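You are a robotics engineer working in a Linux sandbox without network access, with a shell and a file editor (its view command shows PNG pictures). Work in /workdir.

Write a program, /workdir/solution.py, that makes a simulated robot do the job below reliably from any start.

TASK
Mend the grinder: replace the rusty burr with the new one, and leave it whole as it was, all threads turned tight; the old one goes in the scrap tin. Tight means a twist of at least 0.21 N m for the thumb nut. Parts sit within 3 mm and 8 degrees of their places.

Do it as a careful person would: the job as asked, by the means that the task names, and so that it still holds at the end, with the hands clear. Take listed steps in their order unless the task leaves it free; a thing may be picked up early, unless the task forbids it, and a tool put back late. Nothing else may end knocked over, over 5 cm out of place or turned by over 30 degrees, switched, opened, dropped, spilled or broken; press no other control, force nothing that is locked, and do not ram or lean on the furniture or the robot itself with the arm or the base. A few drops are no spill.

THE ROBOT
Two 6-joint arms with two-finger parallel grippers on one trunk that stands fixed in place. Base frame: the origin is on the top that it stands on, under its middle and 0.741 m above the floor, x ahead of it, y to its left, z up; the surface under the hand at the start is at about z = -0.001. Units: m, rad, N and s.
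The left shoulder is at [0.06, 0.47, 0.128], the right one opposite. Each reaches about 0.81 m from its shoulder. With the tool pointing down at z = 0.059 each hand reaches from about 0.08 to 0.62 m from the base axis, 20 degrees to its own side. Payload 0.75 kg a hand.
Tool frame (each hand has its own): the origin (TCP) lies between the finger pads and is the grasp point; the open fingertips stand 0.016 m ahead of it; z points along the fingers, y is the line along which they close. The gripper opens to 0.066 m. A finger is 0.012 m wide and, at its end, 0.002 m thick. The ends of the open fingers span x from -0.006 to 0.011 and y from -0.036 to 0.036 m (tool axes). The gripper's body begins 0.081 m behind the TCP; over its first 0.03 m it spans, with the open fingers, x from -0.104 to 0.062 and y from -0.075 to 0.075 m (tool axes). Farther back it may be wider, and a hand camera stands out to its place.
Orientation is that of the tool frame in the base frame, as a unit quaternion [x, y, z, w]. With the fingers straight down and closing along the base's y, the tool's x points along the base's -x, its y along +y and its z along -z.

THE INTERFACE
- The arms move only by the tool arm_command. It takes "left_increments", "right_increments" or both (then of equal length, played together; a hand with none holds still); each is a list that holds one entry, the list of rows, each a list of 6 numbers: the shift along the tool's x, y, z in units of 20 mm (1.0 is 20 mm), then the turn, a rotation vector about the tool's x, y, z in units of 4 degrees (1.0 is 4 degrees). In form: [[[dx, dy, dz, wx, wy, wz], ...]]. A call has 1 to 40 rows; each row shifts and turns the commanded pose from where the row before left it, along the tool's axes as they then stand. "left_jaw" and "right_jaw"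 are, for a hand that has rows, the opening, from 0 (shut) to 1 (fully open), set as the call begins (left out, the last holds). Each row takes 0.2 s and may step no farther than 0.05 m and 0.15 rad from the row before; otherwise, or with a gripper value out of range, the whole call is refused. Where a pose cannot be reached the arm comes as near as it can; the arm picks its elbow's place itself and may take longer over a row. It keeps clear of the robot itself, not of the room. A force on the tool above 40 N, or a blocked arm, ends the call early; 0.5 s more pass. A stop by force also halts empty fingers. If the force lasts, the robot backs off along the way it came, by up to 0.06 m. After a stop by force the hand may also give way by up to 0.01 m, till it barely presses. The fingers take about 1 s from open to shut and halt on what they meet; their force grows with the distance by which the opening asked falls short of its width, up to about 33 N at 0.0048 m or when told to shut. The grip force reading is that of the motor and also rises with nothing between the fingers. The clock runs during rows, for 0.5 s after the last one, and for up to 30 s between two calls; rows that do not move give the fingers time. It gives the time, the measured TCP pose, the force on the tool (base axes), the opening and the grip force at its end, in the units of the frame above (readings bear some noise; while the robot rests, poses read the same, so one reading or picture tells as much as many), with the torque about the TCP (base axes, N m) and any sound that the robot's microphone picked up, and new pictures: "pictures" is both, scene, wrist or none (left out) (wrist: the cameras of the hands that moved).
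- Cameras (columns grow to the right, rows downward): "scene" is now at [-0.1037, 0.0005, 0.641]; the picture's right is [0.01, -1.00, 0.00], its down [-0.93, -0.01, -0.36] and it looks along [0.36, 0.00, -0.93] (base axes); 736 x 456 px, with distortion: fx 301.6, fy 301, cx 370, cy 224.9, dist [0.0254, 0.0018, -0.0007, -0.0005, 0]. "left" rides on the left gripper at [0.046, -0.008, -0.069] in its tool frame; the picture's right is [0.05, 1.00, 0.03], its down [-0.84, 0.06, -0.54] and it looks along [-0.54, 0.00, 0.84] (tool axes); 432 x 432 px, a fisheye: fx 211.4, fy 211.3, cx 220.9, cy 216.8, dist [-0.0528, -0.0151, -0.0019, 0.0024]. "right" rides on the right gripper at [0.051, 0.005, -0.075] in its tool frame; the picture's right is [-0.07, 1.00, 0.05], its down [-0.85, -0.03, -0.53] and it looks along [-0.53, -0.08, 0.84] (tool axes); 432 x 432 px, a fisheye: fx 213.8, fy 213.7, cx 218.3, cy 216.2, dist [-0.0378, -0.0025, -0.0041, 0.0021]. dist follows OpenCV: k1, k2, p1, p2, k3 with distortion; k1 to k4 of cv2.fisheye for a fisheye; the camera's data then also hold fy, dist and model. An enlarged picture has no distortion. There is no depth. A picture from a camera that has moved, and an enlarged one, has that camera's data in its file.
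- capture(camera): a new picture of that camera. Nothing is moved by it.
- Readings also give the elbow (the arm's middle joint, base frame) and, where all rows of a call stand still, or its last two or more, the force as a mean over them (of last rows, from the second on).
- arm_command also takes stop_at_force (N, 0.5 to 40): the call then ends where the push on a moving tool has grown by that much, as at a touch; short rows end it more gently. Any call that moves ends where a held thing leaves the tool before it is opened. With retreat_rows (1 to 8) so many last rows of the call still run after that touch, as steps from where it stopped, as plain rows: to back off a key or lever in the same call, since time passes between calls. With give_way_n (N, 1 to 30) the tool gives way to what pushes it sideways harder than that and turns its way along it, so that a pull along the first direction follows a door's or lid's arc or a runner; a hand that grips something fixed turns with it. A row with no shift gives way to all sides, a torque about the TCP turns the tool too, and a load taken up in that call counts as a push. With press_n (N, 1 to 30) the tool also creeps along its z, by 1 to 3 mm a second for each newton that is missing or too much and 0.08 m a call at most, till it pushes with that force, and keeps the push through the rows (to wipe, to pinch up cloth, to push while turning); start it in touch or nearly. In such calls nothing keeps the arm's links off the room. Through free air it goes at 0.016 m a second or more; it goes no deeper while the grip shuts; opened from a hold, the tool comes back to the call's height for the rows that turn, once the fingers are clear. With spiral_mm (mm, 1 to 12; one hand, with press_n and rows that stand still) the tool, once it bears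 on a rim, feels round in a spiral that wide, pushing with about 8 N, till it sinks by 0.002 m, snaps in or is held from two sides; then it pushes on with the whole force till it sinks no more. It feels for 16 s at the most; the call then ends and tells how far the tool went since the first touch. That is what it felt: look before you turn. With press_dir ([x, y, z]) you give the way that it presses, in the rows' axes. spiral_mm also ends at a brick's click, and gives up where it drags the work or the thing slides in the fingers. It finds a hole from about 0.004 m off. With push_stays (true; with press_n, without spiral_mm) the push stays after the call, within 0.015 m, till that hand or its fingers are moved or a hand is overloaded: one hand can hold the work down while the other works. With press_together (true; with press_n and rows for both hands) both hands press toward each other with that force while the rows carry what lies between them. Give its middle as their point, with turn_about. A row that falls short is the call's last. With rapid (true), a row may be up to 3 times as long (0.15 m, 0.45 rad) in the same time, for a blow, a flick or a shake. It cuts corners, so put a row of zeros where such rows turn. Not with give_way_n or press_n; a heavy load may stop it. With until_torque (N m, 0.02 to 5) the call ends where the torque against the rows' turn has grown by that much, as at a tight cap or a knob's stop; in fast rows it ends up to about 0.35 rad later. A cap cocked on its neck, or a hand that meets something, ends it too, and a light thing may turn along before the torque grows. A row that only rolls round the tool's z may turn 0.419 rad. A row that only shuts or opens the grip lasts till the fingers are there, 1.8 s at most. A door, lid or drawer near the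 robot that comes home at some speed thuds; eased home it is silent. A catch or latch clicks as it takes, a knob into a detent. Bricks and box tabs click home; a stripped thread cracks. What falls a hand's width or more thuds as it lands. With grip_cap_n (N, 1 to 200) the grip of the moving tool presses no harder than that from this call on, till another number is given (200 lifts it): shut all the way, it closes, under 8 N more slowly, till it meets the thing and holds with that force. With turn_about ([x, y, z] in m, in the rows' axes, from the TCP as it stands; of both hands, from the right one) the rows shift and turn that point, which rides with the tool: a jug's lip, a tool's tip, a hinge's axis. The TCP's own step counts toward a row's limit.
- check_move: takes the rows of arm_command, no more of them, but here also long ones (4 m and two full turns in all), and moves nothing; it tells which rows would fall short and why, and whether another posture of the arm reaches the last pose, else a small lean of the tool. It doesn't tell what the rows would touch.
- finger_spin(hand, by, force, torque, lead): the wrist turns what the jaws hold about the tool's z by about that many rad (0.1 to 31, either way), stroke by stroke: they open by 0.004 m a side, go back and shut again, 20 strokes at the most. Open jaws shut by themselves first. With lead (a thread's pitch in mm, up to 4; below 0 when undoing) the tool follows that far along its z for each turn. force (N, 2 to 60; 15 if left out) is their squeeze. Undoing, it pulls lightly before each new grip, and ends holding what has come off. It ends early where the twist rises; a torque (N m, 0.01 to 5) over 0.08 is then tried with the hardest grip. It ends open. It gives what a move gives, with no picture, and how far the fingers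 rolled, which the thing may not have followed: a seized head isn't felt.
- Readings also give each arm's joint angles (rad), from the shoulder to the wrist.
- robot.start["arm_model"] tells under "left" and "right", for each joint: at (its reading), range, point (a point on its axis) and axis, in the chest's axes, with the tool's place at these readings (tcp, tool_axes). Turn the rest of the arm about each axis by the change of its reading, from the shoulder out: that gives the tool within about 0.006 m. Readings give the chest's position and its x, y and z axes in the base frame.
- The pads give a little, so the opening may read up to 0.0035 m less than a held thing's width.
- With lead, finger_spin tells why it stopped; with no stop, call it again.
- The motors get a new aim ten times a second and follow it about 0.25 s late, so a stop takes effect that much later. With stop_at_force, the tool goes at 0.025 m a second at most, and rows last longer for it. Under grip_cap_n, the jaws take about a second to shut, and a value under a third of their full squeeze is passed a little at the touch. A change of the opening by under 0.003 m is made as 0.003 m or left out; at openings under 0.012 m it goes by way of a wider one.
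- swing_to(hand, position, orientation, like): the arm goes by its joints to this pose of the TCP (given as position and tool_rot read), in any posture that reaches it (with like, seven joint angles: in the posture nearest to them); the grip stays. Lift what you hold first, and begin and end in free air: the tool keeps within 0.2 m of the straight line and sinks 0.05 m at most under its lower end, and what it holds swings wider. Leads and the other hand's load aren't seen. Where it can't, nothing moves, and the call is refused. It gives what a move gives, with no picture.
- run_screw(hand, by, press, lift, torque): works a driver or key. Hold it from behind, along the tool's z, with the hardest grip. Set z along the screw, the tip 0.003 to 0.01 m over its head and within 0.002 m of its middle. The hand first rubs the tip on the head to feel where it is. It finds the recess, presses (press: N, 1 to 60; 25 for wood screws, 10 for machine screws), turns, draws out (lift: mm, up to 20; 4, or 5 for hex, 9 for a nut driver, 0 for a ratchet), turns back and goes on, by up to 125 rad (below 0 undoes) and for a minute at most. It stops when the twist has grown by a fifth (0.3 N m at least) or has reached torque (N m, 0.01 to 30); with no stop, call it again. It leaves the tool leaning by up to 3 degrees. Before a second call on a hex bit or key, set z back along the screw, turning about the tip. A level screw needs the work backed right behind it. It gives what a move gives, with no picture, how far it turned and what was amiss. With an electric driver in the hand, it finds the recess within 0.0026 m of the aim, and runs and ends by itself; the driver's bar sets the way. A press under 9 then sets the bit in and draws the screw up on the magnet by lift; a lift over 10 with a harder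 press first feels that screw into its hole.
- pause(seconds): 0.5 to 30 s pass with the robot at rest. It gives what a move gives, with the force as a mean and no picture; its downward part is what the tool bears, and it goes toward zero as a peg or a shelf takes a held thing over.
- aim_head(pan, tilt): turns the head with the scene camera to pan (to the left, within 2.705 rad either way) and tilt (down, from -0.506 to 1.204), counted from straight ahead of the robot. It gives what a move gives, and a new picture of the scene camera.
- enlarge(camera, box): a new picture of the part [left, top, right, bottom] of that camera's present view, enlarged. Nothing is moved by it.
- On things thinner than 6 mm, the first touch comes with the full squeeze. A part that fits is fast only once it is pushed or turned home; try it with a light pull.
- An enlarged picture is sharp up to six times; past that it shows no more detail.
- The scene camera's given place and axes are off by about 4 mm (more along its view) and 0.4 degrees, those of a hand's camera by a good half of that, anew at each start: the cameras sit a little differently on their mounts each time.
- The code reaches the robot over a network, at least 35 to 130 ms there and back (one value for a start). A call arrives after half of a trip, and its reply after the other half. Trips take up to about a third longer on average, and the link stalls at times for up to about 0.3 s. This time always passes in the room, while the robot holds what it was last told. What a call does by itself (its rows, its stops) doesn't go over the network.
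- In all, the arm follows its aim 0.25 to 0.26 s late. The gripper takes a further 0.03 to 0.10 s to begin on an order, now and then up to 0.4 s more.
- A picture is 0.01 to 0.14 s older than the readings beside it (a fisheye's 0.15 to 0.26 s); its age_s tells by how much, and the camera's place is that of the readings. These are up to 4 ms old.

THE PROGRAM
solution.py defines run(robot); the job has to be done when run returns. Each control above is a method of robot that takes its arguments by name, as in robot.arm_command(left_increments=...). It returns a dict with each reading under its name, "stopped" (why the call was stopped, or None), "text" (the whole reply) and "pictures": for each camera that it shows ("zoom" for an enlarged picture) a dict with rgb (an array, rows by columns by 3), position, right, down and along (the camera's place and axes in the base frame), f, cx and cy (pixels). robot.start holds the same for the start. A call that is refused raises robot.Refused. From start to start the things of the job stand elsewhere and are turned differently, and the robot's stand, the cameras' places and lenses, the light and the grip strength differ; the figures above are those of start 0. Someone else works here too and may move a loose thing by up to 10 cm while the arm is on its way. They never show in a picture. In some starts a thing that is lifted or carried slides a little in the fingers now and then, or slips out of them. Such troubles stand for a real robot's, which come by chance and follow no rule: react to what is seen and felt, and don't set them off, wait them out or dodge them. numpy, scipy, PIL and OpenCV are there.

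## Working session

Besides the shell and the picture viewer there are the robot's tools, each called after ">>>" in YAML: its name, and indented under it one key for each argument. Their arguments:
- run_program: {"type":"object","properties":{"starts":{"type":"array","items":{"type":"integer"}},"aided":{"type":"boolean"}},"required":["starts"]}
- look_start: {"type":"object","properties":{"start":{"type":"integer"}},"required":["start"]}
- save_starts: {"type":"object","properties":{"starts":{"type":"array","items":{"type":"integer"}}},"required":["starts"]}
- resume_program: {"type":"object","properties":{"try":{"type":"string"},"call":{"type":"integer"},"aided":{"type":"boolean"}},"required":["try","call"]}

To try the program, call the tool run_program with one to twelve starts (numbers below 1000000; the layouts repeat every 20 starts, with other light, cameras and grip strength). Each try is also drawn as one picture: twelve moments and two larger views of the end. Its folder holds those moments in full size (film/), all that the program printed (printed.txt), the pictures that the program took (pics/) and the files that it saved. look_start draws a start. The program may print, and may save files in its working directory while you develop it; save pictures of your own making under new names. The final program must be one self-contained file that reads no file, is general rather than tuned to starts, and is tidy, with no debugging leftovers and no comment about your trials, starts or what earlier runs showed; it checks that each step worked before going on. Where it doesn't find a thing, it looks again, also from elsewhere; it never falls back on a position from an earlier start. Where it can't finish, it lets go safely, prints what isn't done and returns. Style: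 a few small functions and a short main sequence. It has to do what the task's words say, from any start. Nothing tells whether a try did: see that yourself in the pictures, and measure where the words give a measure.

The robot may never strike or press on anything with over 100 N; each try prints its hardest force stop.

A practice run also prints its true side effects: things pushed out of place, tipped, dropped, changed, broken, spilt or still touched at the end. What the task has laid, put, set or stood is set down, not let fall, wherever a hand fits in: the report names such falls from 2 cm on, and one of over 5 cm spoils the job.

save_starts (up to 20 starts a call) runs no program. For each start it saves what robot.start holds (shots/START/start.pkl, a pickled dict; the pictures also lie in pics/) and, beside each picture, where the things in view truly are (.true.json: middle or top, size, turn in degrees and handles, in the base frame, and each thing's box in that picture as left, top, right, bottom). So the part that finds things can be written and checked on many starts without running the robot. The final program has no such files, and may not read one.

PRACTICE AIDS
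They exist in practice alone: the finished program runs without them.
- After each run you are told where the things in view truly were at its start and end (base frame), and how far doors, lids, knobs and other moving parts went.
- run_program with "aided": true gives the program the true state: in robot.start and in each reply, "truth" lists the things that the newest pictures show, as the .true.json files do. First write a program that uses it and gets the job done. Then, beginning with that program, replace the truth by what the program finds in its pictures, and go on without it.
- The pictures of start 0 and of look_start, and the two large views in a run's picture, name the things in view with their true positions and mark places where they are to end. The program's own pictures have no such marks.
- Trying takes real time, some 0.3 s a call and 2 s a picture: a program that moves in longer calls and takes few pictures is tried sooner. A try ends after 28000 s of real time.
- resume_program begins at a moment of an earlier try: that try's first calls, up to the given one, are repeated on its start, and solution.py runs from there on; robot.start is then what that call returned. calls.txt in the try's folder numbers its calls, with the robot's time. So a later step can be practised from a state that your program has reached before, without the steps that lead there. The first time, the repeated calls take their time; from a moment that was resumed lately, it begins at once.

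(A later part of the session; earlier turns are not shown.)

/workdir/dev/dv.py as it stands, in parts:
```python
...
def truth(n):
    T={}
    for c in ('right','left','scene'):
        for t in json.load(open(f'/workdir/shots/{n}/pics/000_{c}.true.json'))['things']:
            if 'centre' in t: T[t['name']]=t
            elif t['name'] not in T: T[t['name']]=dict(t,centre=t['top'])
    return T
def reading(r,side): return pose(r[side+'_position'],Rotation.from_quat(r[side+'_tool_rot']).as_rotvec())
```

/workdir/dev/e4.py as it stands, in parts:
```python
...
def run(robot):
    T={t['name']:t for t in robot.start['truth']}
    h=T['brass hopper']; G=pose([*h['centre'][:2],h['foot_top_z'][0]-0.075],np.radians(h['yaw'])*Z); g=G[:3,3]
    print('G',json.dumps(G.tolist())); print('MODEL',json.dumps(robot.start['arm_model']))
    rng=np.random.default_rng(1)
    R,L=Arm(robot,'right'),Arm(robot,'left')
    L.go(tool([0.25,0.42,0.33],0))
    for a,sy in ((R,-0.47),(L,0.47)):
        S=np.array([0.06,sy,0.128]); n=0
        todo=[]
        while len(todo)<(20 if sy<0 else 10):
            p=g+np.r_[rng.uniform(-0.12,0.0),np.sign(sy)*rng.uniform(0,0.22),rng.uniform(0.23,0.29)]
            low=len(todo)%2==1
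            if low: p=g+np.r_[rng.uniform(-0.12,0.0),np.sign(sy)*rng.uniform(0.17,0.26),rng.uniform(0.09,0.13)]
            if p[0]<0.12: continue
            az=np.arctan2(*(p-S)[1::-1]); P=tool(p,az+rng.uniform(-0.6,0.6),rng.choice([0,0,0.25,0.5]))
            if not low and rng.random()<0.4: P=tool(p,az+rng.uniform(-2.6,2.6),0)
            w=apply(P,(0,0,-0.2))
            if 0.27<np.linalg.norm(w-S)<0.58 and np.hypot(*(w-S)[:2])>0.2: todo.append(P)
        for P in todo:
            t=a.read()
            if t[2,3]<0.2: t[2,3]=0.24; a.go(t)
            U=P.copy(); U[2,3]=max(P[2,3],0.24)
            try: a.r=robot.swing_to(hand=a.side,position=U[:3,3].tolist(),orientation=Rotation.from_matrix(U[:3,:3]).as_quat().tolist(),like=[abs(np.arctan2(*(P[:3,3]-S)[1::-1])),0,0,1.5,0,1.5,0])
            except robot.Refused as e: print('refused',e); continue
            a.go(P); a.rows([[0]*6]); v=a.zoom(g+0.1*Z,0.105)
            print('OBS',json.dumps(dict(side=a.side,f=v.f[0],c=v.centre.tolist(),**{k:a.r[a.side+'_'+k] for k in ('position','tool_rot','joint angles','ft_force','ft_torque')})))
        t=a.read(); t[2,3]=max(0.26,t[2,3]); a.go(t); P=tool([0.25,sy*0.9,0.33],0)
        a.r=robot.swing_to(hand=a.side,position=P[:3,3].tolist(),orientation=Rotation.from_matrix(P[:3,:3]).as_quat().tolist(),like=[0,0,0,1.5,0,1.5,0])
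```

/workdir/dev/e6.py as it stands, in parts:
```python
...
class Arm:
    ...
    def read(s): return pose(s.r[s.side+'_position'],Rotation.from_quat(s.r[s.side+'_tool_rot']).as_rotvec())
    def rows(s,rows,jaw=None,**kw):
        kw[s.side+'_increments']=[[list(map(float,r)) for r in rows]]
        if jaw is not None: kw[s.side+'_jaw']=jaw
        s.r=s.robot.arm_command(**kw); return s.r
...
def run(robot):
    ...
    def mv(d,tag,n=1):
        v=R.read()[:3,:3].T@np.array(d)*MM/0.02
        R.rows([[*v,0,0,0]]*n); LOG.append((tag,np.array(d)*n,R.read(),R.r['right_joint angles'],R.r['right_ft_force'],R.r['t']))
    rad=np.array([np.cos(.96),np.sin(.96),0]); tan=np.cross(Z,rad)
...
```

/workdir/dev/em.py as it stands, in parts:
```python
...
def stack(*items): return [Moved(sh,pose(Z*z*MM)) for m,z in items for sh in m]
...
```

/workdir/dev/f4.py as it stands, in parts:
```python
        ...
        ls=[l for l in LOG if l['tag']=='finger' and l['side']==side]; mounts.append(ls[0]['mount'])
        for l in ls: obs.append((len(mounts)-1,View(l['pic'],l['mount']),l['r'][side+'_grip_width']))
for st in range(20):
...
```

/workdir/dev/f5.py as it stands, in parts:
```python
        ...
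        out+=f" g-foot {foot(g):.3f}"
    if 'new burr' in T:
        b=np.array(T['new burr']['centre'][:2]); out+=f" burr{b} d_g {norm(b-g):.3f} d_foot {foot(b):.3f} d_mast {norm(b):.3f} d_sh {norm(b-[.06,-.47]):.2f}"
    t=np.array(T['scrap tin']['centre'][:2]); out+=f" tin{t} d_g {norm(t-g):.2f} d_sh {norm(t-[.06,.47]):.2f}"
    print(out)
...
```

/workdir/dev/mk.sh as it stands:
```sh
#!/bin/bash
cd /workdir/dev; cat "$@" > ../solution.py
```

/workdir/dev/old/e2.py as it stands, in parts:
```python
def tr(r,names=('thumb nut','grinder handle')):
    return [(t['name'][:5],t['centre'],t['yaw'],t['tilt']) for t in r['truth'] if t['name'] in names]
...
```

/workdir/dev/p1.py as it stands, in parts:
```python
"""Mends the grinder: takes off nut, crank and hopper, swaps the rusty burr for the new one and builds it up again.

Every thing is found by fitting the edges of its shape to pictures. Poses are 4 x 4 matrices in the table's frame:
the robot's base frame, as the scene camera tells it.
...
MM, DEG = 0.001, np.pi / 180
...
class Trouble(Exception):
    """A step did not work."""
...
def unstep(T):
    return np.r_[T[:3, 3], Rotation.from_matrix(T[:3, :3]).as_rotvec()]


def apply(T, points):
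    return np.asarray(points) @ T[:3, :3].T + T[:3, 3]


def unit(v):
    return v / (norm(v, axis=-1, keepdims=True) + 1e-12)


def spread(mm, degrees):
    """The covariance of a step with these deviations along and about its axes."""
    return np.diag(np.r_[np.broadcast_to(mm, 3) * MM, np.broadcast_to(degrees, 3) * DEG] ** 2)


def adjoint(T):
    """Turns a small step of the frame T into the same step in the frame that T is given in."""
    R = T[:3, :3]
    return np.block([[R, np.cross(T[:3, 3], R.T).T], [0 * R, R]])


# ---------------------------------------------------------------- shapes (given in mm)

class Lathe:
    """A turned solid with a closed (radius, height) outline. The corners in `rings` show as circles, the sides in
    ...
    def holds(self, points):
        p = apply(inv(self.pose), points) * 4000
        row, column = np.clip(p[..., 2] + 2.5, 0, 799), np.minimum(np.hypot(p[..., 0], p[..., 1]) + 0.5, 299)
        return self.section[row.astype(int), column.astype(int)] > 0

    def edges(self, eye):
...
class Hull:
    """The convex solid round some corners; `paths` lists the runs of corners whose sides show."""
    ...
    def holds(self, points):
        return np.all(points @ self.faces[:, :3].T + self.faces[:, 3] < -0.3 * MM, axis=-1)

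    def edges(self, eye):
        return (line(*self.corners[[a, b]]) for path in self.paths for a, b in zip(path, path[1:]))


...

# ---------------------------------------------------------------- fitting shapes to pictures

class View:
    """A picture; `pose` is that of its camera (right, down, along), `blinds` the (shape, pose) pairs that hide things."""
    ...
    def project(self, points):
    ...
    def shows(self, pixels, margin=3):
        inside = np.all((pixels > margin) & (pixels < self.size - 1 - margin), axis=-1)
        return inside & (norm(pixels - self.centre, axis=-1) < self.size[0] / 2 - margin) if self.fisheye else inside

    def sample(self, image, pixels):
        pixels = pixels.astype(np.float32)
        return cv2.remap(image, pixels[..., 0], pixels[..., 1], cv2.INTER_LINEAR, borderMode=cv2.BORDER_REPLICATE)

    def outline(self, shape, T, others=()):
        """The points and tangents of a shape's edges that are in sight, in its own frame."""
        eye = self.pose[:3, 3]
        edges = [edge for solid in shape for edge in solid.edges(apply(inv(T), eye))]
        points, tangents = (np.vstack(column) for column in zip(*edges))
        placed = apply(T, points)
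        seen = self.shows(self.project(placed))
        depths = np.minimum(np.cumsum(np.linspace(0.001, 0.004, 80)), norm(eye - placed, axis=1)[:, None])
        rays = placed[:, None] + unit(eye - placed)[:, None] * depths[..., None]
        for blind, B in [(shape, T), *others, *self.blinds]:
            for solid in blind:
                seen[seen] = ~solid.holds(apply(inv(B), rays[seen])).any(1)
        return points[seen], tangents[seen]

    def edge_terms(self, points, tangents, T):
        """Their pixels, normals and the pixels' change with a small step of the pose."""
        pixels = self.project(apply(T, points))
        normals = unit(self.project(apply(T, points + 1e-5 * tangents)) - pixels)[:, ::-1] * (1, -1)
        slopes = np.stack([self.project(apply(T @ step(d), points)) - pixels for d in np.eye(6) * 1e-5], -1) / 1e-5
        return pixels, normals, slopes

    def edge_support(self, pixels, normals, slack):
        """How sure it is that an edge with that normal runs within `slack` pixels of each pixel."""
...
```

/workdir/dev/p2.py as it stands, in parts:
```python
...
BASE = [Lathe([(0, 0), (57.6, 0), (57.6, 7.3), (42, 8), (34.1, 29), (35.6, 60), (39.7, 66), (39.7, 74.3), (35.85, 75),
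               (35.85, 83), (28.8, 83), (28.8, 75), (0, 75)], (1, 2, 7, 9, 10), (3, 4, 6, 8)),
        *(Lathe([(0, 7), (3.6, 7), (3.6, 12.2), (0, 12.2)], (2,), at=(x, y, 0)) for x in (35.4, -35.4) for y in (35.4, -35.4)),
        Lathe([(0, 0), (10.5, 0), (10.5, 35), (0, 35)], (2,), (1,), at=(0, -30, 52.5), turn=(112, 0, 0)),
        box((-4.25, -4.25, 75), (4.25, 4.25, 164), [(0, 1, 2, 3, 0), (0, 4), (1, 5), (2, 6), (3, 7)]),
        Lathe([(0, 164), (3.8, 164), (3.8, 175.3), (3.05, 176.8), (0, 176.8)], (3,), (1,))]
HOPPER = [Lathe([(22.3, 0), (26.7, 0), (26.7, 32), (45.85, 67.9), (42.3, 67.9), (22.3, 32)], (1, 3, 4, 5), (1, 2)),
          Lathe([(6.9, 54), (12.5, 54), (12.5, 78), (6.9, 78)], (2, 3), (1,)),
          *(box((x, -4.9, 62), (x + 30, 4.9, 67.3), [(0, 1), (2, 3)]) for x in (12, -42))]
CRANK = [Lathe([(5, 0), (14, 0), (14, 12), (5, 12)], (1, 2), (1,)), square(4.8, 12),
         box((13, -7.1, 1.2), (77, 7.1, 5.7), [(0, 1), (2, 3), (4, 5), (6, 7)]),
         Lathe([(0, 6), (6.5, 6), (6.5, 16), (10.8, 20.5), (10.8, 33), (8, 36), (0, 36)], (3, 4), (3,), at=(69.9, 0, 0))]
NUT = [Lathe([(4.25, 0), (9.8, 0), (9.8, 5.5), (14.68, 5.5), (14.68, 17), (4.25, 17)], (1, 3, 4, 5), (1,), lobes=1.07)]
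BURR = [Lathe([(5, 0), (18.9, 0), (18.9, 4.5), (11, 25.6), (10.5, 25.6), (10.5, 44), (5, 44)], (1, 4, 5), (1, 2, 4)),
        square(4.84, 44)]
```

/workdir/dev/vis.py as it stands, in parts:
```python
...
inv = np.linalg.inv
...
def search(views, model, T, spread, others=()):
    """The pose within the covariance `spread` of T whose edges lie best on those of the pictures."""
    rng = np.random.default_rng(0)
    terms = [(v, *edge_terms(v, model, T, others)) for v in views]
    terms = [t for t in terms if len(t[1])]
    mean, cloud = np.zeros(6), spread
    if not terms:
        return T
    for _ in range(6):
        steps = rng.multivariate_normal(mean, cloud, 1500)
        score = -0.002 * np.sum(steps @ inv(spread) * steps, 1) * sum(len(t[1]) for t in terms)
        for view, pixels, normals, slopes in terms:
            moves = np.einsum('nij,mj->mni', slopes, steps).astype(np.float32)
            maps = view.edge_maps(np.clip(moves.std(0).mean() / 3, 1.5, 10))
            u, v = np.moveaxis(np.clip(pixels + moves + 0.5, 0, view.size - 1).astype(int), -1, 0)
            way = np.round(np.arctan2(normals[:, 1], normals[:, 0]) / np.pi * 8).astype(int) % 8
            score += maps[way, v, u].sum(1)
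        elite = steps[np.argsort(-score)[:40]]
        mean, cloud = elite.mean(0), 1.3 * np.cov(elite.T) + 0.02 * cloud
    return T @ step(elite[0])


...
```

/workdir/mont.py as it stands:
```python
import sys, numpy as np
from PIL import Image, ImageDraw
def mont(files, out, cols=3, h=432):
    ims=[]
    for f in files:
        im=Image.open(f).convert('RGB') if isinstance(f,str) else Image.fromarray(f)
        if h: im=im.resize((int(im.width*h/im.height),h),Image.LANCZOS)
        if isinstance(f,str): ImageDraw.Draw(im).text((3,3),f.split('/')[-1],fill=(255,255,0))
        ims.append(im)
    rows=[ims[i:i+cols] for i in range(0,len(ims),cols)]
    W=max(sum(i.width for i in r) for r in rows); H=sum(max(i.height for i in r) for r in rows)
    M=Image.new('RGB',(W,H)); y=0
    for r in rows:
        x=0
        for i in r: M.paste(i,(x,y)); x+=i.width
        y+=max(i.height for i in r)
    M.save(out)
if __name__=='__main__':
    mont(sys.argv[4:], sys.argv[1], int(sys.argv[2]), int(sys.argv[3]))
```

View /workdir/pics/a.png

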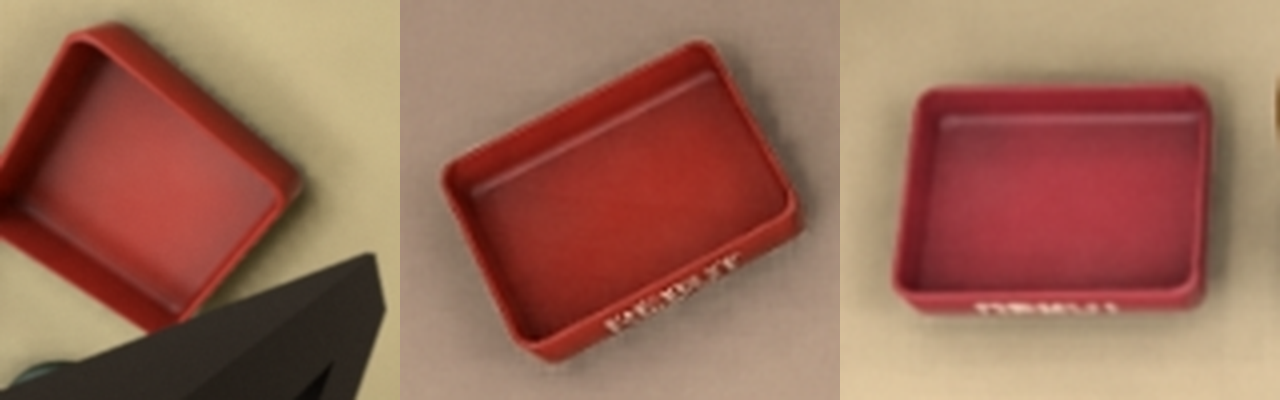

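```bash
cd /workdir/dev && python3 - <<'E'
s=open('p1.py').read()
s=s.replace('''def spread(mm, degrees):''','''def raised(T, height):
    return pose(height * Z) @ T


def heading(T):
    """The turn about the vertical that is left when a pose is tipped upright."""
    return np.arctan2(T[1, 0] - T[0, 1], T[0, 0] + T[1, 1])


def wrap(angle, period=2 * np.pi):
    return (angle + period / 2) % period - period / 2


def spread(mm, degrees):''')
s=s.replace(s[s.index('def adjoint(T):'):s.index('# ---------------------------------------------------------------- shapes')],'''def shared(frame, covariance, poses):
    """The joint covariance of the steps of poses that ride on a frame whose own step has this covariance."""
    links = [inv(T) @ frame for T in poses]
    A = np.vstack([np.block([[L[:3, :3], np.cross(L[:3, 3], L[:3, :3].T).T], [np.zeros((3, 3)), L[:3, :3]]]) for L in links])
    return A @ covariance @ A.T


''')
s=s.replace('''        edges = [edge for solid in shape for edge in solid.edges(apply(inv(T), eye))]
        points, tangents = (np.vstack(column) for column in zip(*edges))
''','''        points, tangents = all_edges(shape, apply(inv(T), eye))
''')
s=s.replace('''

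# ---------------------------------------------------------------- fitting''','''

def all_edges(shape, eye):
    """Points on the edges of a list of solids, and the tangents there."""
    return [np.vstack(column) for column in zip(*(edge for solid in shape for edge in solid.edges(eye)))]


# ---------------------------------------------------------------- fitting''')
open('p1.py','w').write(s)
E
cat >> p2.py <<'E'
TIN_RIM = [(-58, -50), (58, -50), (65, -43), (65, 43), (58, 50), (-58, 50), (-65, 43), (-65, -43)]
TIN = [Hull([(x, y, z) for z in (0, 28) for x, y in TIN_RIM], [(i, i + 1) for i in range(0, 16, 2)])]

STUD_TIP, SHOULDER, THREAD_START, PITCH = 176.8 * MM, 164 * MM, 171.5 * MM, 1.25 * MM
FINGER = [(9.5, 0.1, 16.8), (-0.6, -0.1, 16), (16.3, 17.8, -20), (-13.9, 3.6, -20),
          (23, 35.5, -57), (-27, 7.2, -56), (23, 7.2, -57), (-27, 35.5, -57)]


def fingers(width):
    """The two fingers in the tool's frame."""
    return [Hull((FINGER + width / 2 / MM * Y) * (1, side, 1), [(2, 0, 1, 3)]) for side in (1, -1)]


class Thing:
    """Something on the table. It looks the same after a turn by `period` degrees; `pose` is where it was last seen."""

    def __init__(self, name, shape, period):
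        self.name, self.shape, self.period, self.pose = name, shape, period * DEG, None
        self.points = all_edges(shape, X)[0]
        self.middle = (self.points.min(0) + self.points.max(0)) / 2
        self.radius = norm(self.points - self.middle, axis=1).max()

    def turns(self, stride):
        return np.linspace(0, self.period, int(np.ceil(self.period / DEG / stride)), endpoint=False)


class Part(Thing):
    """A part that goes on the shaft, at the height `seat` with this `play` (mm, degrees); its hole begins `mouth` over
    its foot. It is pinched at the height `grip`, where it is `width` wide, with the hand turned against it by one of
    `twists` and leaning by up to `lean` degrees."""

    def __init__(self, name, shape, period, seat, play, grip, width, twists, lean, mouth=0):
        super().__init__(name, shape, period)
        self.seat, self.mouth, self.grip, self.width = np.array([seat, mouth, grip, width]) * MM
        self.play, self.twists, self.leans = spread(*play), np.array(twists) * DEG, np.arange(0, lean + 1, 10) * DEG

    def grasp(self, twist, lean):
        return pose(self.grip * Z, twist * Z) @ pose(turn=-lean * Y)
E
cat > p3.py <<'E'


# ---------------------------------------------------------------- cameras and hands

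PINCH = pose((3.5 * MM, 0, 10 * MM), (np.pi + 0.0167) * Y)  # a hand's frame in the tool's: amid the pads, z to the wrist
WRIST = 0.21 * Z
UPPER_ARM, FOREARM = 0.306, 0.3
ROW_UNITS = np.repeat([20 * MM, 4 * DEG], 3)
HAND_BOXES = MM * np.array([[(-14, -35, -6), (14, 35, 20)], [(-28, -66, 20), (28, 66, 85)],
                            [(-70, -25, 65), (-30, 25, 85)], [(-70, -75, 85), (105, 75, 200)]])


class Camera:
    def __init__(self, robot, name, picture):
        self.robot, self.name, self.lens = robot, name, View(picture)

    def rest(self):
        """Brings the camera's pose up to date and gives what always hides its view."""
        return []

    def glance(self, blinds=()):
        blinds = [*blinds, *self.rest()]
        return View(self.robot.capture(camera=self.name)['pictures'][self.name], self.lens.pose, blinds)

    def look(self, point, radius, blinds=()):
        """An enlarged picture of what lies within `radius` of a point."""
        blinds, lens = [*blinds, *self.rest()], self.lens
        half = np.clip(lens.f[0] * radius / norm(lens.pose[:3, 3] - point), 25, 130)
        middle = np.clip(lens.project(point), half, lens.size - half)
        reply = self.robot.enlarge(camera=self.name, box=[int(v) for v in (*(middle - half), *(middle + half))])
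        return View(reply['pictures']['zoom'], lens.pose, blinds)


class Hand(Camera):
    """An arm with its gripper and camera. `pose` is the reading put right by `shift` and `turn`, which pictures give;
    `grasp` is the hand's pose in the frame of the part that it holds."""

    def __init__(self, robot, name):
        super().__init__(robot, name, robot.start['pictures'][name])
        self.shoulder = np.array([0.06, 0.47 if name == 'left' else -0.47, 0.128])
        self.shift, self.turn, self.held, self.grasp = np.zeros(3), np.eye(4), None, None
        self.note(robot.start)
        self.mount = inv(self.pose) @ self.lens.pose

    @property
    def pose(self):
        return pose(self.reading[:3, 3] + self.shift) @ self.turn @ pose(-self.reading[:3, 3]) @ self.reading

    def as_read(self, T):
        return pose(T[:3, 3] - self.shift) @ self.turn.T @ pose(-T[:3, 3]) @ T

    def correct(self, T):
        """Takes T for the hand's true pose."""
        self.shift, self.turn[:3, :3] = T[:3, 3] - self.reading[:3, 3], T[:3, :3] @ self.reading[:3, :3].T

    def note(self, reply):
        position, quaternion, self.force, self.torque, self.width = (
            reply[f'{self.name}_{key}'] for key in ('position', 'tool_rot', 'ft_force', 'ft_torque', 'grip_width'))
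        self.reading, self.stopped = pose(position, Rotation.from_quat(quaternion).as_rotvec()) @ PINCH, reply.get('stopped')
        if self.held:
            part = self.held
            part.pose = self.pose @ inv(self.grasp)
            if self.width < part.width - 6 * MM or 'left the tool' in (self.stopped or ''):
                self.held = part.pose = None
                raise Trouble(f'the {part.name} slipped out of the fingers')

    def rest(self):
        self.note(self.robot.pause(seconds=0.5))
        self.lens.pose = self.pose @ self.mount
        return [(fingers(self.width), self.pose @ inv(PINCH))]

    def calibrate(self):
        """Finds from the fingers' outline how the camera truly sits."""
        view, tool = self.look(self.pose[:3, 3], 0.055), self.pose @ inv(PINCH)
        view.blinds = []
        (seen,), (share,) = fit(view, [fingers(self.width)], [tool], shared(view.pose, spread((2, 2, 4), 0.25), [tool]))
        if share > 0.6:
            self.mount = inv(seen @ PINCH) @ view.pose

    def bearing(self, T):
        """The way from the shoulder to the wrist."""
        x, y, _ = apply(T, WRIST) - self.shoulder
        return np.arctan2(y, x)

    def strain(self, T):
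        """How awkward a pose is for the arm; infinite where it is out of reach."""
        T = self.as_read(T)
        arm = apply(T, WRIST) - self.shoulder
        length, out, roll = norm(arm), norm(arm[:2]), abs(wrap(heading(T) - self.bearing(T)))
        if not (0.2 < length < 0.596 and out > 0.13 and roll < 2.9):
            return np.inf
        slope = np.arctan2(arm[2], out) - np.arccos((length ** 2 + FOREARM ** 2 - UPPER_ARM ** 2) / (2 * length * FOREARM))
        bend = np.arccos(-T[:3, 2] @ np.r_[np.cos(slope) * arm[:2] / out, np.sin(slope)])
        return 0.15 * roll + 10 * max(length - 0.56, 0) if 0.4 < bend < 2.14 else np.inf

    def play(self, rows, **options):
        for i in range(0, len(rows), 40):
            self.note(self.robot.arm_command(**{f'{self.name}_increments': [np.array(rows[i:i + 40]).tolist()]}, **options))
            if self.stopped:
                return False
        return True

    def move(self, goal, pace=1.0, **options):
        """Moves straight by what is missing to the goal, turning the way the wrist allows; false if it was stopped."""
        start = self.pose
        headings = [self.bearing(T) + wrap(heading(T) - self.bearing(T)) for T in (start, goal)]
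        shift, turn = (goal - start)[:3, 3], headings[1] - headings[0]
        tip = unstep(inv(pose(turn=turn * Z) @ start) @ goal)[3:]
        count = int(max(norm(shift) / 0.02, (abs(turn) + norm(tip)) / 0.14) / pace) + 1
        path = [self.as_read(pose(start[:3, 3] + t * shift, t * turn * Z) @ pose(-start[:3, 3]) @ start @ pose(turn=t * tip))
                @ inv(PINCH) for t in np.linspace(0, 1, count + 1)]
        return self.play([unstep(inv(a) @ b) / ROW_UNITS for a, b in zip(path, path[1:])], **options)

    def travel(self, goal, height):
        """Goes to the goal by way of that height."""
        for T in (self.pose, goal):
            over = raised(T, max(height - T[2, 3], 0))
            if norm(over - self.pose) > 0.01 and not self.move(over):
                raise Trouble(f'the {self.name} arm was stopped on its way')
        if goal[2, 3] < height - 0.01 and not self.move(goal, 0.5):
            raise Trouble(f'the {self.name} arm was stopped on its way down')

    def park(self):
        self.travel(pose(self.shoulder * (0, 1, 0) + (0.27, 0, 0.31)), 0.24)

    def aimed(self, goal):
        """The goal, tipped a little so that the wrist can stay where it is: the big joints stick, the wrist's don't."""
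        pivot = (goal @ inv(self.grasp) if self.held else goal)[:3, 3]
        slack = (apply(self.pose, WRIST) - apply(goal, WRIST)) * (1, 1, 0)
        tip = np.cross(Z, unit(slack) * min(norm(slack), 5 * MM)) / (apply(goal, WRIST) - pivot)[2]
        return pose(pivot, tip) @ pose(-pivot) @ goal

    def settle(self, goal):
        """Creeps up to a goal nearby."""
        for _ in range(8):
            coarse = norm(apply(self.pose, WRIST)[:2] - apply(goal, WRIST)[:2]) > 3 * MM
            target = goal if coarse else self.aimed(goal)
            miss = np.abs(target - self.pose)[:3, 3]
            if not coarse and norm(miss[:2]) < 0.7 * MM and miss[2] < 1.5 * MM and norm(target - self.pose) < 0.02:
                return
            self.move(target, 0.5)

    def lower(self, goal, touch=0.0):
        """Comes straight down to the goal, feeling for contact on the last `touch` metres; false if it is held up."""
        unloaded = np.inf
        for _ in range(60):
            left = self.pose[2, 3] - goal[2, 3]
            if left < 0.7 * MM:
                return True
            if left > touch or unloaded == np.inf:
                unloaded = self.force[2]
            elif self.force[2] > unloaded + 7:
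                return False
            if left > touch + 15 * MM:
                if not self.move(raised(goal, max(left - 25 * MM, touch + 12 * MM)), 0.5, stop_at_force=28):
                    return False
            elif not self.move(self.aimed(raised(goal, max(left - (3 if left > touch + 4 * MM else 2) * MM, 0)))):
                return False
        return False

    def lift(self, height):
        """Pulls straight up; false if it is held back."""
        start = self.pose
        return all(self.move(raised(start, h), 0.5, stop_at_force=28)
                   for h in np.linspace(0, height, int(height / (25 * MM)) + 2)[1:])

    def open(self, width=46 * MM):
        self.held = None
        self.play([np.zeros(6)], **{f'{self.name}_jaw': min(width / (66 * MM), 1)})

    def close(self, part):
        self.play([np.zeros(6)], **{f'{self.name}_jaw': 0})
        if abs(self.width - part.width) > 3.5 * MM:
            self.open()
            raise Trouble(f'the fingers missed the {part.name}')
        self.held, self.grasp = part, inv(part.pose) @ self.pose

    def see_held(self):
        """Measures how the part sits in the fingers."""
        part = self.held
        view = self.look(apply(part.pose, (0, 0, part.middle[2])), min(part.radius + 10 * MM, 55 * MM))
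        (seen,), (share,) = fit(view, [part.shape], [part.pose], shared(self.pose, spread((3, 1, 3), (2, 6, 6)), [part.pose]))
        if share > 0.55:
            part.pose, self.grasp = seen, inv(seen) @ self.pose
        return share > 0.55
E
cat > p4.py <<'E'


# ---------------------------------------------------------------- finding things

class Bench:
    """The robot and all that is known about the table. `stack` holds the parts on the shaft, lowest first."""

    def __init__(self, robot):
        self.robot, self.left, self.right = robot, Hand(robot, 'left'), Hand(robot, 'right')
        self.scene = Camera(robot, 'scene', robot.aim_head(pan=-0.05, tilt=1.1)['pictures']['scene'])
        self.base, self.tin = Thing('grinder', BASE, 360), Thing('scrap tin', TIN, 180)
        self.old, self.new = (Part(name, BURR, 90, 75, (0.3, (0.5, 0.5, 4)), 35, 20, range(0, 360, 15), 40)
                              for name in ('rusty burr', 'new burr'))
        self.hopper = Part('hopper', HOPPER, 180, 75, (0.5, (0.5, 0.5, 6)), 68, 24.5, (-25, 0, 25, 155, 180, 205), 40, 54)
        self.crank = Part('crank', CRANK, 360, 154, ((0.4, 0.4, 1), (1.5, 5, 4)), 8.5, 27, (160, 180, 200), 20)
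        self.nut = Part('thumb nut', NUT, 45, 166, ((0.3, 0.3, 1.5), (1, 1, 15)), 10.5, 29, np.arange(22.5, 360, 45), 20)
        self.stack = [self.old, self.hopper, self.crank, self.nut]
        self.parts = [self.new, *self.stack]

    @property
    def table(self):
        return 0 if self.base.pose is None else self.base.pose[2, 3]

    def blinds(self, *but):
        return [(thing.shape, thing.pose) for thing in (self.base, *self.parts) if thing.pose is not None and thing not in but]

    def on_shaft(self, height, turn=0):
        return self.base.pose @ pose(height * Z, turn * Z)


def sweep(view, shape, turns, table):
    """The places on the table where the picture fits a shape best, best first."""
    offsets = np.mgrid[-10:11, -10:11].reshape(2, -1).T * 3 * MM
    found = []
    for x, y in np.mgrid[-0.1:0.57:0.06, -0.54:0.43:0.06].reshape(2, -1).T:
        for turn in turns if view.shows(view.project(np.array([x, y, table]))) else ():
            T = pose((x, y, table), turn * Z)
            points, tangents = view.outline(shape, T)
            if len(points) > 30:
                pixels, normals, slopes = view.edge_terms(points, tangents, T)
                pixels = pixels + np.einsum('nij,mj->mni', slopes[..., :2], offsets)
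                score = (view.edge_support(pixels, normals, 2) - view.edge_support(pixels, normals[:, ::-1] * (1, -1), 2)).mean(1)
                found.append((score.max(), T @ pose((*offsets[score.argmax()], 0))))
    places = []
    for _, T in sorted(found, key=lambda place: -place[0]):
        if all(norm((T - other)[:3, 3]) > 0.04 for other in places):
            places.append(T)
    return places


def is_rusty(view, burr):
    red, green, _ = np.median(view.sample(view.tones - 25, view.project(apply(burr, BURR[0].outline[1:5, 1:] * Z))[None])[0], 0)
    return red > 1.4 * green


def sight(bench, camera, thing, guess, doubt, turns=(0,)):
    """Looks for a loose thing within `doubt` mm of a guess; if it is there, notes its pose."""
    view = camera.look(apply(guess, thing.middle), thing.radius + (5 + 2 * doubt) * MM, bench.blinds(thing))
    guesses = [guess @ pose(turn=turn * Z) for turn in turns]
    prior = spread((doubt, doubt, min(doubt, 6)), (1, 1, 12))
    (seen,), (share,) = max((fit(view, [thing.shape], [T], prior) for T in guesses), key=lambda result: result[1][0])
    if share < 0.62 or thing.shape is BURR and is_rusty(view, seen) != (thing is bench.old):
        return False
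    thing.pose = pose(apply(seen, thing.middle), heading(seen) * Z) @ pose(-thing.middle)
    return True


def cameras(bench):
    """The head's camera, then those of the hands from places over the table."""
    yield bench.scene
    for hand, x, y in ((bench.right, 0.3, -0.2), (bench.left, 0.3, 0.2), (bench.right, 0.16, -0.2), (bench.left, 0.16, 0.2)):
        hand.travel(pose((x, y, 0.29), hand.bearing(pose((x, y, 0))) * Z) @ pose(turn=-0.3 * Y), 0.25)
        yield hand
        hand.park()


def find(bench, thing):
    """Searches the table for a loose thing."""
    for camera in cameras(bench):
        view = camera.glance()
        for guess in sweep(view, thing.shape, thing.turns(15) if thing.period > 2 else (0,), bench.table)[:4]:
            if sight(bench, camera, thing, guess, 6, thing.turns(30)):
                return
    raise Trouble(f'the {thing.name} is nowhere to be seen')


def fit_grinder(bench, view, base, frame, doubt):
    """Fits the base, whose pose is uncertain about `frame`, together with the parts on it."""
    places = [inv(bench.base.pose) @ part.pose for part in bench.stack]
    guesses = [base] + [base @ pose((P[2, 3] if part is bench.nut else part.seat) * Z, heading(P) * Z)
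                        for part, P in zip(bench.stack, places)]
    prior = shared(frame, doubt, guesses) + block_diag(spread(0.01, 0.01), *(part.play for part in bench.stack))
    return fit(view, [thing.shape for thing in (bench.base, *bench.stack)], guesses, prior)


def find_grinder(bench):
    """Finds the grinder, and with it the table's height."""
    bench.base.pose = np.eye(4)
    for part in bench.stack:
        part.pose = pose(part.seat * Z)
    body = [BASE[0], *(Lathe(solid.outline / MM, solid.rings, solid.limbs, at=(0, 0, 75)) for solid in HOPPER[:2])]
    for camera in cameras(bench):
        for guess in sweep(camera.glance(), body, (0,), 0)[:4]:
            view = camera.look(apply(guess, 0.1 * Z), 0.12)
            (guess,), (share,) = fit(view, [body], [guess], spread(8, (0.5, 0.5, 1)))
            if share > 0.6:
                guesses = [pose(guess[:3, 3], turn * Z) for turn in bench.base.turns(24)]
                poses, shares = max((fit_grinder(bench, view, T, T, spread(2, (0.5, 0.5, 10))) for T in guesses),
                                    key=lambda result: result[1].sum())
                bench.base.pose = pose(poses[0][:3, 3], heading(poses[0]) * Z)
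                for part, T in zip(bench.stack, poses[1:]):
                    part.pose = bench.base.pose @ inv(poses[0]) @ T
                return
    raise Trouble('the grinder is nowhere to be seen')


def locate(bench, hand, doubt):
    """Measures where the hand is against the grinder, and how the parts sit on it; gives the share seen of the topmost."""
    view = hand.look(apply(bench.base.pose, 0.125 * Z), 0.07 + doubt * MM, bench.blinds(bench.base, *bench.stack))
    poses, shares = fit_grinder(bench, view, bench.base.pose, hand.pose, spread(doubt, 0.35 * doubt))
    if shares[:3].max() < 0.6:
        raise Trouble(f'the {hand.name} hand does not see the grinder')
    fix = bench.base.pose @ inv(poses[0])
    hand.correct(fix @ hand.pose)
    for part, T in zip(bench.stack, poses[1:]):
        part.pose = fix @ T
    return shares[-1]


def free_spot(bench, part):
    """A place on the bare table, well away from all else and in easy reach of the right hand."""
    view = bench.scene.glance()
    cells = np.moveaxis(np.mgrid[-0.2:0.6:0.004, -0.7:0.2:0.004, bench.table:1], 0, -1)[:, :, 0]
    pixels = view.project(cells)
    tones = np.log(view.sample(view.tones, pixels))
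    contrast = cv2.morphologyEx(tones, cv2.MORPH_GRADIENT, np.ones((3, 3))).max(2)
    bare = view.shows(pixels) & (contrast < 0.1)
    bare &= np.abs(tones - np.median(tones[bare], 0)).max(2) < 0.4
    room = cv2.distanceTransform(np.uint8(bare), cv2.DIST_L2, 5) * 0.004
    for thing in (bench.base, bench.tin, *bench.parts):
        if thing.pose is not None:
            room = np.minimum(room, norm((cells - apply(thing.pose, thing.middle))[..., :2], axis=2) - thing.radius)
    reach = norm((cells - bench.right.shoulder)[..., :2], axis=2)
    score = np.minimum(room - part.radius, 0.065) - 0.1 * norm(cells - bench.base.pose[:3, 3], axis=2)
    score[(reach < 0.25) | (reach > 0.48) | (room < part.radius + 0.01)] = -np.inf
    if score.max() == -np.inf:
        raise Trouble(f'there is no room to put the {part.name} down')
    return cells.reshape(-1, 3)[score.argmax()]


# ---------------------------------------------------------------- choosing grasps

def carrying_height(bench, part):
    """The height of the pinch at which a part clears the grinder."""
    return bench.table + STUD_TIP + 15 * MM + part.grip


def awkwardness(bench, hand, part, T):
    """How hard it is to bring the hand straight down to the pose T without touching anything but that part."""
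    ring = np.exp(1j * np.linspace(0, 2 * np.pi, 12, endpoint=False))[:, None].view(float) @ (X, Y)
    points = [t * bench.scene.lens.pose[:3, 3] + ring * (0.05 if t < 0.07 else 0.03) for t in np.arange(0, 0.8, 0.03)]
    over_shaft = norm((T - bench.base.pose)[:2, 3]) < 0.03
    for thing in (bench.base, *bench.parts):
        if thing is not part and thing.pose is not None and not (over_shaft and thing in (bench.base, *bench.stack)):
            points.append(apply(thing.pose, thing.points))
    way = [raised(T, h) for h in np.linspace(0, carrying_height(bench, part) - T[2, 3], 4)]
    strain = max(map(hand.strain, way))
    if strain == np.inf:
        return strain
    p = np.vstack([apply(inv(W), np.vstack(points)) for W in way])[:, None]
    gap = norm(np.maximum(np.maximum(HAND_BOXES[:, 0] - p, p - HAND_BOXES[:, 1]), 0), axis=2).min()
    return strain + 40 * max(0.03 - gap, 0) + (5 if gap < 6 * MM else 0)


def choose_place(bench, hand, part, grasp, places):
    """The place that is easiest with this grasp, and how awkward it is."""
    costs = [awkwardness(bench, hand, part, place @ grasp) for place in places]
    return places[np.argmin(costs)], min(costs)


def choose_grasp(bench, hand, part, places):
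    """The grasp that suits both where the part is and one of the places that it is to go to."""
    grasps = [(lean, part.grasp(twist, lean)) for twist in part.twists for lean in part.leans]
    best, least = None, 5
    for cost, grasp in sorted(((lean + awkwardness(bench, hand, part, upright(part) @ grasp), grasp) for lean, grasp in grasps),
                              key=lambda option: option[0]):
        if cost < least - 0.1:
            cost += choose_place(bench, hand, part, grasp, places)[1]
            best, least = (grasp, cost) if cost < least else (best, least)
    if best is None:
        raise Trouble(f'the {hand.name} hand cannot get at the {part.name}')
    return best


def upright(part):
    return pose(apply(part.pose, part.grip * Z), heading(part.pose) * Z) @ pose(-part.grip * Z)


def any_way_round(part, spot):
    return [pose(spot, turn * Z) @ pose(-part.middle * (1, 1, 0)) for turn in np.arange(0, 360, 20) * DEG]


# ---------------------------------------------------------------- taking and putting

def face_grinder(bench, hand):
    """Brings the hand to where it sees the whole grinder, and finds out where it truly is."""
    facing = pose(bench.base.pose[:3, 3], hand.bearing(bench.base.pose) * Z)
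    views = [facing @ pose((-0.03 - 0.1 * lean, 0, 0.245 - 0.05 * lean), -lean * Y) for lean in (0.1, 0.3, 0.5, 0.7)]
    hand.travel(min(views, key=hand.strain), bench.table + 0.23)
    locate(bench, hand, 9)


def take_off(bench, hand, part, places):
    """Draws the topmost part off the shaft."""
    face_grinder(bench, hand)
    grasp, height = choose_grasp(bench, hand, part, places), carrying_height(bench, part)
    hand.open()
    hand.travel(raised(upright(part) @ grasp, bench.table + 0.2 - upright(part)[2, 3] - part.grip), bench.table + 0.205)
    locate(bench, hand, 3)
    if not hand.lower(upright(part) @ grasp):
        raise Trouble(f'something is in the way to the {part.name}')
    hand.close(part)
    if not hand.lift(height - hand.pose[2, 3]):
        raise Trouble(f'the {part.name} does not come off')
    bench.stack.remove(part)


def pick_up(bench, hand, part, places):
    """Takes a part from the table."""
    if part.pose is None or not sight(bench, bench.scene, part, part.pose, 6):
        find(bench, part)
    hand.open()
    for height, doubt in ((0.09, 10), (0.03, 4)):
        grasp = choose_grasp(bench, hand, part, places) if doubt > 5 else grasp
        if doubt > 5:
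            hand.travel(raised(part.pose @ grasp, height), bench.table + 0.21)
        else:
            hand.move(raised(part.pose @ grasp, height), 0.5)
        if not sight(bench, hand, part, part.pose, doubt):
            part.pose = None
            raise Trouble(f'the {part.name} is no longer where it was')
    if not hand.lower(part.pose @ grasp):
        raise Trouble(f'something is in the way to the {part.name}')
    hand.close(part)
    hand.lift(0.02)


def set_down(bench, hand, part, places):
    """Stands the held part on one of the places, and looks whether it stays there."""
    hand.see_held()
    place = choose_place(bench, hand, part, hand.grasp, places)[0]
    hand.travel(raised(place @ hand.grasp, 0.035), carrying_height(bench, part))
    hand.see_held()
    hand.lower(raised(place @ hand.grasp, -0.015), 0.03)
    hand.open()
    hand.move(raised(hand.pose, 0.05), 0.5)
    if not sight(bench, hand, part, part.pose, 4):
        part.pose = None
        raise Trouble(f'the {part.name} did not stay where it was put')


def put_on(bench, hand, part, places):
    """Lowers the held part over the shaft down to its seat."""
    hand.see_held()
    seat = choose_place(bench, hand, part, hand.grasp, places)[0]
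    over = raised(seat, bench.table + STUD_TIP + 14 * MM - seat[2, 3])
    aside = [pose(side * (part.width + 5 * MM) * (over @ hand.grasp)[:3, 1]) @ over @ hand.grasp for side in (1, -1)]
    hand.travel(min(aside, key=hand.strain), carrying_height(bench, part))
    locate(bench, hand, 3)
    hand.move(over @ hand.grasp, 0.5)
    hand.see_held()
    hand.settle(over @ hand.grasp)
    through = max(bench.table + SHOULDER - part.mouth - 4 * MM - seat[2, 3], 2 * MM)
    entry = bench.table + STUD_TIP - part.mouth - seat[2, 3]
    if not hand.lower(raised(seat, through) @ hand.grasp, entry - through + 2 * MM):
        raise Trouble(f'the {part.name} catches on the shaft')
    hand.lower(raised(seat, -4 * MM) @ hand.grasp, 7 * MM)
    if part.pose[2, 3] > seat[2, 3] + 3 * MM:
        raise Trouble(f'the {part.name} does not go down to its seat')
    hand.open()
    bench.stack.append(part)
    hand.move(raised(hand.pose, bench.table + 0.205 - hand.pose[2, 3]), 0.5)
    if locate(bench, hand, 2) < 0.55:
        raise Trouble(f'the {part.name} does not sit right')


def bring(bench, hand, part, places, put):
    (take_off if part in bench.stack else pick_up)(bench, hand, part, places)
    put(bench, hand, part, places)
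    hand.park()


# ---------------------------------------------------------------- the nut

def choose_stroke(bench, hand):
    """The hand's lean, and its headings at the two ends of the longest stroke round the shaft that the arm allows."""
    nut, ahead = bench.nut, hand.bearing(bench.base.pose) - heading(bench.base.pose)
    for arc, lean in np.radians([(315, 0), (135, 12), (90, 12), (90, 22)]):
        turns = ahead + np.linspace(-arc, arc, 9) / 2
        if all(hand.strain(bench.on_shaft(THREAD_START + 3 * MM) @ nut.grasp(turn, lean)) < np.inf for turn in turns):
            return lean, turns[[0, -1]]
    raise Trouble('the thumb nut is out of reach')


def nut_height(bench):
    return bench.nut.pose[2, 3] - bench.table


def grip_nut(bench, hand, lean, first, last):
    """Takes the nut by the flats next to the heading `first`; gives the turn that is left until `last`."""
    nut = bench.nut
    hand.move(bench.on_shaft(nut_height(bench)) @ nut.grasp(first, lean))
    if locate(bench, hand, 2) < 0.55:
        raise Trouble('the thumb nut is not on the stud')
    near = first + np.sign(last - first) * 17 * DEG
    turn = near + wrap(heading(inv(bench.base.pose) @ nut.pose) + nut.twists[0] - near, nut.period)
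    hand.settle(bench.on_shaft(nut_height(bench)) @ nut.grasp(turn, lean))
    hand.close(nut)
    return last - turn


def turn_nut(bench, hand, turn, rise, pace=1.0, **options):
    axis = bench.base.pose[:3, 3]
    return hand.move(pose(axis + rise * Z, turn * Z) @ pose(-axis) @ hand.pose, pace, **options)


def come_down_to_nut(bench, hand):
    face_grinder(bench, hand)
    lean, ends = choose_stroke(bench, hand)
    hand.open()
    grasp = bench.nut.grasp(ends.mean(), lean)
    hand.travel(bench.on_shaft(nut_height(bench) + 20 * MM) @ grasp, bench.table + 0.205)
    locate(bench, hand, 3)
    hand.lower(bench.on_shaft(nut_height(bench)) @ grasp)
    return lean, ends


def unscrew(bench):
    """Turns the nut until it rides on the start of its thread, and then some more."""
    hand, spare = bench.right, 0
    lean, (first, last) = come_down_to_nut(bench, hand)
    for _ in range(45):
        turn = grip_nut(bench, hand, lean, first, last)
        short = THREAD_START - nut_height(bench)
        rise = np.clip(short, 0, PITCH * turn / (2 * np.pi))
        turn_nut(bench, hand, turn, rise)
        hand.open()
        spare += turn if short < 0.7 * MM else 0
        if spare > 1.5 * np.pi:
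            return hand.move(bench.on_shaft(nut_height(bench) + 20 * MM) @ bench.nut.grasp((first + last) / 2, lean))
    raise Trouble('the thumb nut does not come loose')


def survey(bench):
    for hand in (bench.left, bench.right):
        hand.park()
        hand.calibrate()
    find_grinder(bench)
    find(bench, bench.tin)


def run(robot):
    bench = Bench(robot)
    survey(bench)
    unscrew(bench)
    bench.right.park()
    twist = heading(inv(bench.base.pose) @ bench.hopper.pose)
    for part in (bench.nut, bench.crank, bench.hopper):
        bring(bench, bench.right, part, any_way_round(part, free_spot(bench, part)), set_down)
    bring(bench, bench.left, bench.old, any_way_round(bench.old, bench.tin.pose[:3, 3] + 4 * MM * Z), set_down)
    for part in (bench.new, bench.hopper, bench.crank, bench.nut):
        height = THREAD_START if part is bench.nut else part.seat
        bring(bench, bench.right, part, [bench.on_shaft(height, turn) for turn in np.arange(0, 6.2, part.period)], put_on)
E
cat > log.py <<'E'


# ---------------------------------------------------------------- development log
import sys, time, pickle, os, traceback
from PIL import Image
np.set_printoptions(precision=3, suppress=True, linewidth=200)
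_LOG = open('dev.log', 'w'); _N = [0]; _CALL = [0]; _FITS = []
def _say(*a): print(*a, file=_LOG, flush=True)
def _fmt(T):
    v = unstep(T); R = T[:3, :3]; h = heading(T); t = unstep(pose(turn=-h * Z) @ T)[3:]
    return f'({v[0]*1e3:.1f},{v[1]*1e3:.1f},{v[2]*1e3:.1f}|h{h/DEG:.1f} t{t[0]/DEG:.1f},{t[1]/DEG:.1f})'
def _who(depth=2):
    names = []; f = sys._getframe(depth)
    while f and f.f_code.co_name != 'run':
        if not f.f_code.co_name.startswith(('<', '_')): names.append(f.f_code.co_name)
        f = f.f_back
    return '<'.join(names[:3])
_NAMES = {id(BASE): 'base', id(HOPPER): 'hopper', id(CRANK): 'crank', id(NUT): 'nut', id(BURR): 'burr', id(TIN): 'tin'}
_fit = fit
def fit(view, shapes, guesses, prior):
    poses, shares = _fit(view, shapes, guesses, prior); _N[0] += 1
    names = [_NAMES.get(id(s), '?') for s in shapes]
    _say(f'  FIT{_N[0]} c{view.call} {_who()}', *(f'{n} {q:.2f} {_fmt(inv(g) @ T)}' for n, q, g, T in zip(names, shares, guesses, poses)))
    _FITS.append(dict(n=_N[0], call=view.call, camera=view.pose, names=names, guesses=guesses, poses=poses, prior=prior, shares=shares, who=_who(),
                      blinds=[(_NAMES.get(id(s)) or float(s[0].corners[0, 1] * 2), T) for s, T in view.blinds]))
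    return poses, shares
_vinit = View.__init__
def _vi(self, *a, **k): _vinit(self, *a, **k); self.call = _CALL[0]
View.__init__ = _vi
_note = Hand.note
def _nt(self, reply):
    try: _note(self, reply)
    finally:
        rel = _fmt(inv(_B[0].base.pose) @ (self.held.pose if self.held else self.pose)) if _B and _B[0].base.pose is not None else ''
        _say(f'c{_CALL[0]} t{reply["t"]:.0f} {self.name[0]} {_who()} {_fmt(self.pose)} {"P" if self.held else "H"}{rel} F{np.round(self.force).astype(int)} M{self.torque[2]:.2f} w{self.width*1e3:.1f}', (reply.get('stopped') or '')[:70], *(v for k, v in reply.items() if 'sound' in k or 'heard' in k))
Hand.note = _nt
_B = []
_binit = Bench.__init__
def _bi(self, robot): _binit(self, robot); _B.append(self)
Bench.__init__ = _bi
class _Spy:
    def __init__(self, robot): self._r = robot
    def __getattr__(self, name):
        value = getattr(self._r, name)
        if name in ('start', 'Refused'): return value
        def call(**k):
            _CALL[0] += 1; r = value(**k)
            if r.get('truth'): _say('  TRUE', *(f"{t['name'][:6]}{np.round(np.array(t['centre'])*1e3).astype(int)}y{t['yaw']:.0f}t{t['tilt']}" for t in r['truth'] if 'centre' in t and t['name'] != 'leaflet'))
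            return r
        return call
_Trouble = Trouble.__init__
def _ti(self, *a): _Trouble(self, *a); _say('TROUBLE', f'c{_CALL[0]}', *a); print(f'[c{_CALL[0]}]', *a)
Trouble.__init__ = _ti
_run = run
def run(robot):
    t0 = time.time()
    try: _run(_Spy(robot))
    except Trouble: pass
    except Exception: print(traceback.format_exc()[-1200:])
    finally: pickle.dump(_FITS, open('fits.pkl', 'wb')); print(f'real {time.time()-t0:.0f}s cpu {time.process_time():.0f}s')
E
cat > t1.py <<'E'
from dv import *
for n in range(20):
    s=start(n); T=truth(n); v=View(s['pictures']['scene']); out=f'{n:2d}'
    body = [BASE[0], *(Lathe(solid.outline / MM, solid.rings, solid.limbs, at=(0, 0, 75)) for solid in HOPPER[:2])]
    for name,shape,turns in (('brass hopper',body,(0,)),('scrap tin',TIN,np.arange(0,180,15)*DEG),('new burr',BURR,(0,))):
        t0=time.time(); P=sweep(v,shape,turns,0); d=[norm(p[:2,3]-T[name]['centre'][:2]) for p in P]
        k=int(np.argmin(d)); out+=f'  {name} rank {k} err {d[k]*1000:.0f} ({time.time()-t0:.1f}s)'
    print(out,flush=True)
E
python3 t1.py
```

```text
 0  brass hopper rank 0 err 7 (4.0s)  scrap tin rank 0 err 5 (8.7s)  new burr rank 0 err 12 (0.8s)
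 1  brass hopper rank 0 err 5 (3.5s)  scrap tin rank 0 err 2 (9.0s)  new burr rank 0 err 2 (0.8s)
 2  brass hopper rank 0 err 2 (3.7s)  scrap tin rank 0 err 1 (9.1s)  new burr rank 0 err 4 (0.8s)
 3  brass hopper rank 0 err 2 (3.3s)  scrap tin rank 0 err 4 (8.7s)  new burr rank 0 err 6 (0.8s)
 4  brass hopper rank 0 err 7 (2.8s)  scrap tin rank 0 err 16 (7.3s)  new burr rank 0 err 4 (0.6s)
 5  brass hopper rank 0 err 6 (3.4s)  scrap tin rank 0 err 2 (8.8s)  new burr rank 34 err 37 (0.8s)
 6  brass hopper rank 0 err 4 (3.5s)  scrap tin rank 0 err 4 (9.0s)  new burr rank 0 err 4 (0.9s)
 7  brass hopper rank 0 err 4 (3.5s)  scrap tin rank 0 err 3 (9.3s)  new burr rank 0 err 2 (0.8s)
 8  brass hopper rank 0 err 0 (3.5s)  scrap tin rank 0 err 2 (8.8s)  new burr rank 7 err 3 (0.8s)
 9  brass hopper rank 0 err 6 (3.0s)  scrap tin rank 0 err 2 (7.5s)  new burr rank 0 err 6 (0.6s)
10  brass hopper rank 0 err 6 (4.0s)  scrap tin rank 0 err 6 (9.7s)  new burr rank 0 err 7 (0.8s)
11  brass hopper rank 0 err 8 (2.9s)  scrap tin rank 0 err 4 (6.8s)  new burr rank 1 err 6 (0.6s)
12  brass hopper rank 0 err 3 (3.2s)  scrap tin rank 0 err 6 (8.6s)  new burr rank 0 err 5 (0.8s)
13  brass hopper rank 0 err 3 (3.2s)  scrap tin rank 0 err 2 (8.3s)  new burr rank 0 err 4 (0.7s)
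14  brass hopper rank 0 err 4 (3.6s)  scrap tin rank 0 err 9 (9.1s)  new burr rank 0 err 3 (0.8s)
15  brass hopper rank 0 err 2 (3.5s)  scrap tin rank 0 err 4 (8.9s)  new burr rank 0 err 3 (0.8s)
16  brass hopper rank 0 err 2 (2.9s)  scrap tin rank 0 err 4 (7.3s)  new burr rank 0 err 3 (0.7s)
17  brass hopper rank 0 err 9 (2.8s)  scrap tin rank 0 err 7 (7.4s)  new burr rank 0 err 9 (0.7s)
18  brass hopper rank 0 err 4 (3.5s)  scrap tin rank 0 err 4 (8.9s)  new burr rank 0 err 3 (0.7s)
19  brass hopper rank 0 err 6 (3.4s)  scrap tin rank 0 err 2 (8.4s)  new burr rank 0 err 9 (0.7s)
```

```bash
cd /workdir/dev && ./mk.sh p1.py p2.py p3.py p4.py log.py && python3 -c "exec(open('../solution.py').read())" && rm -f dev.log
```

```text
(no output)
```

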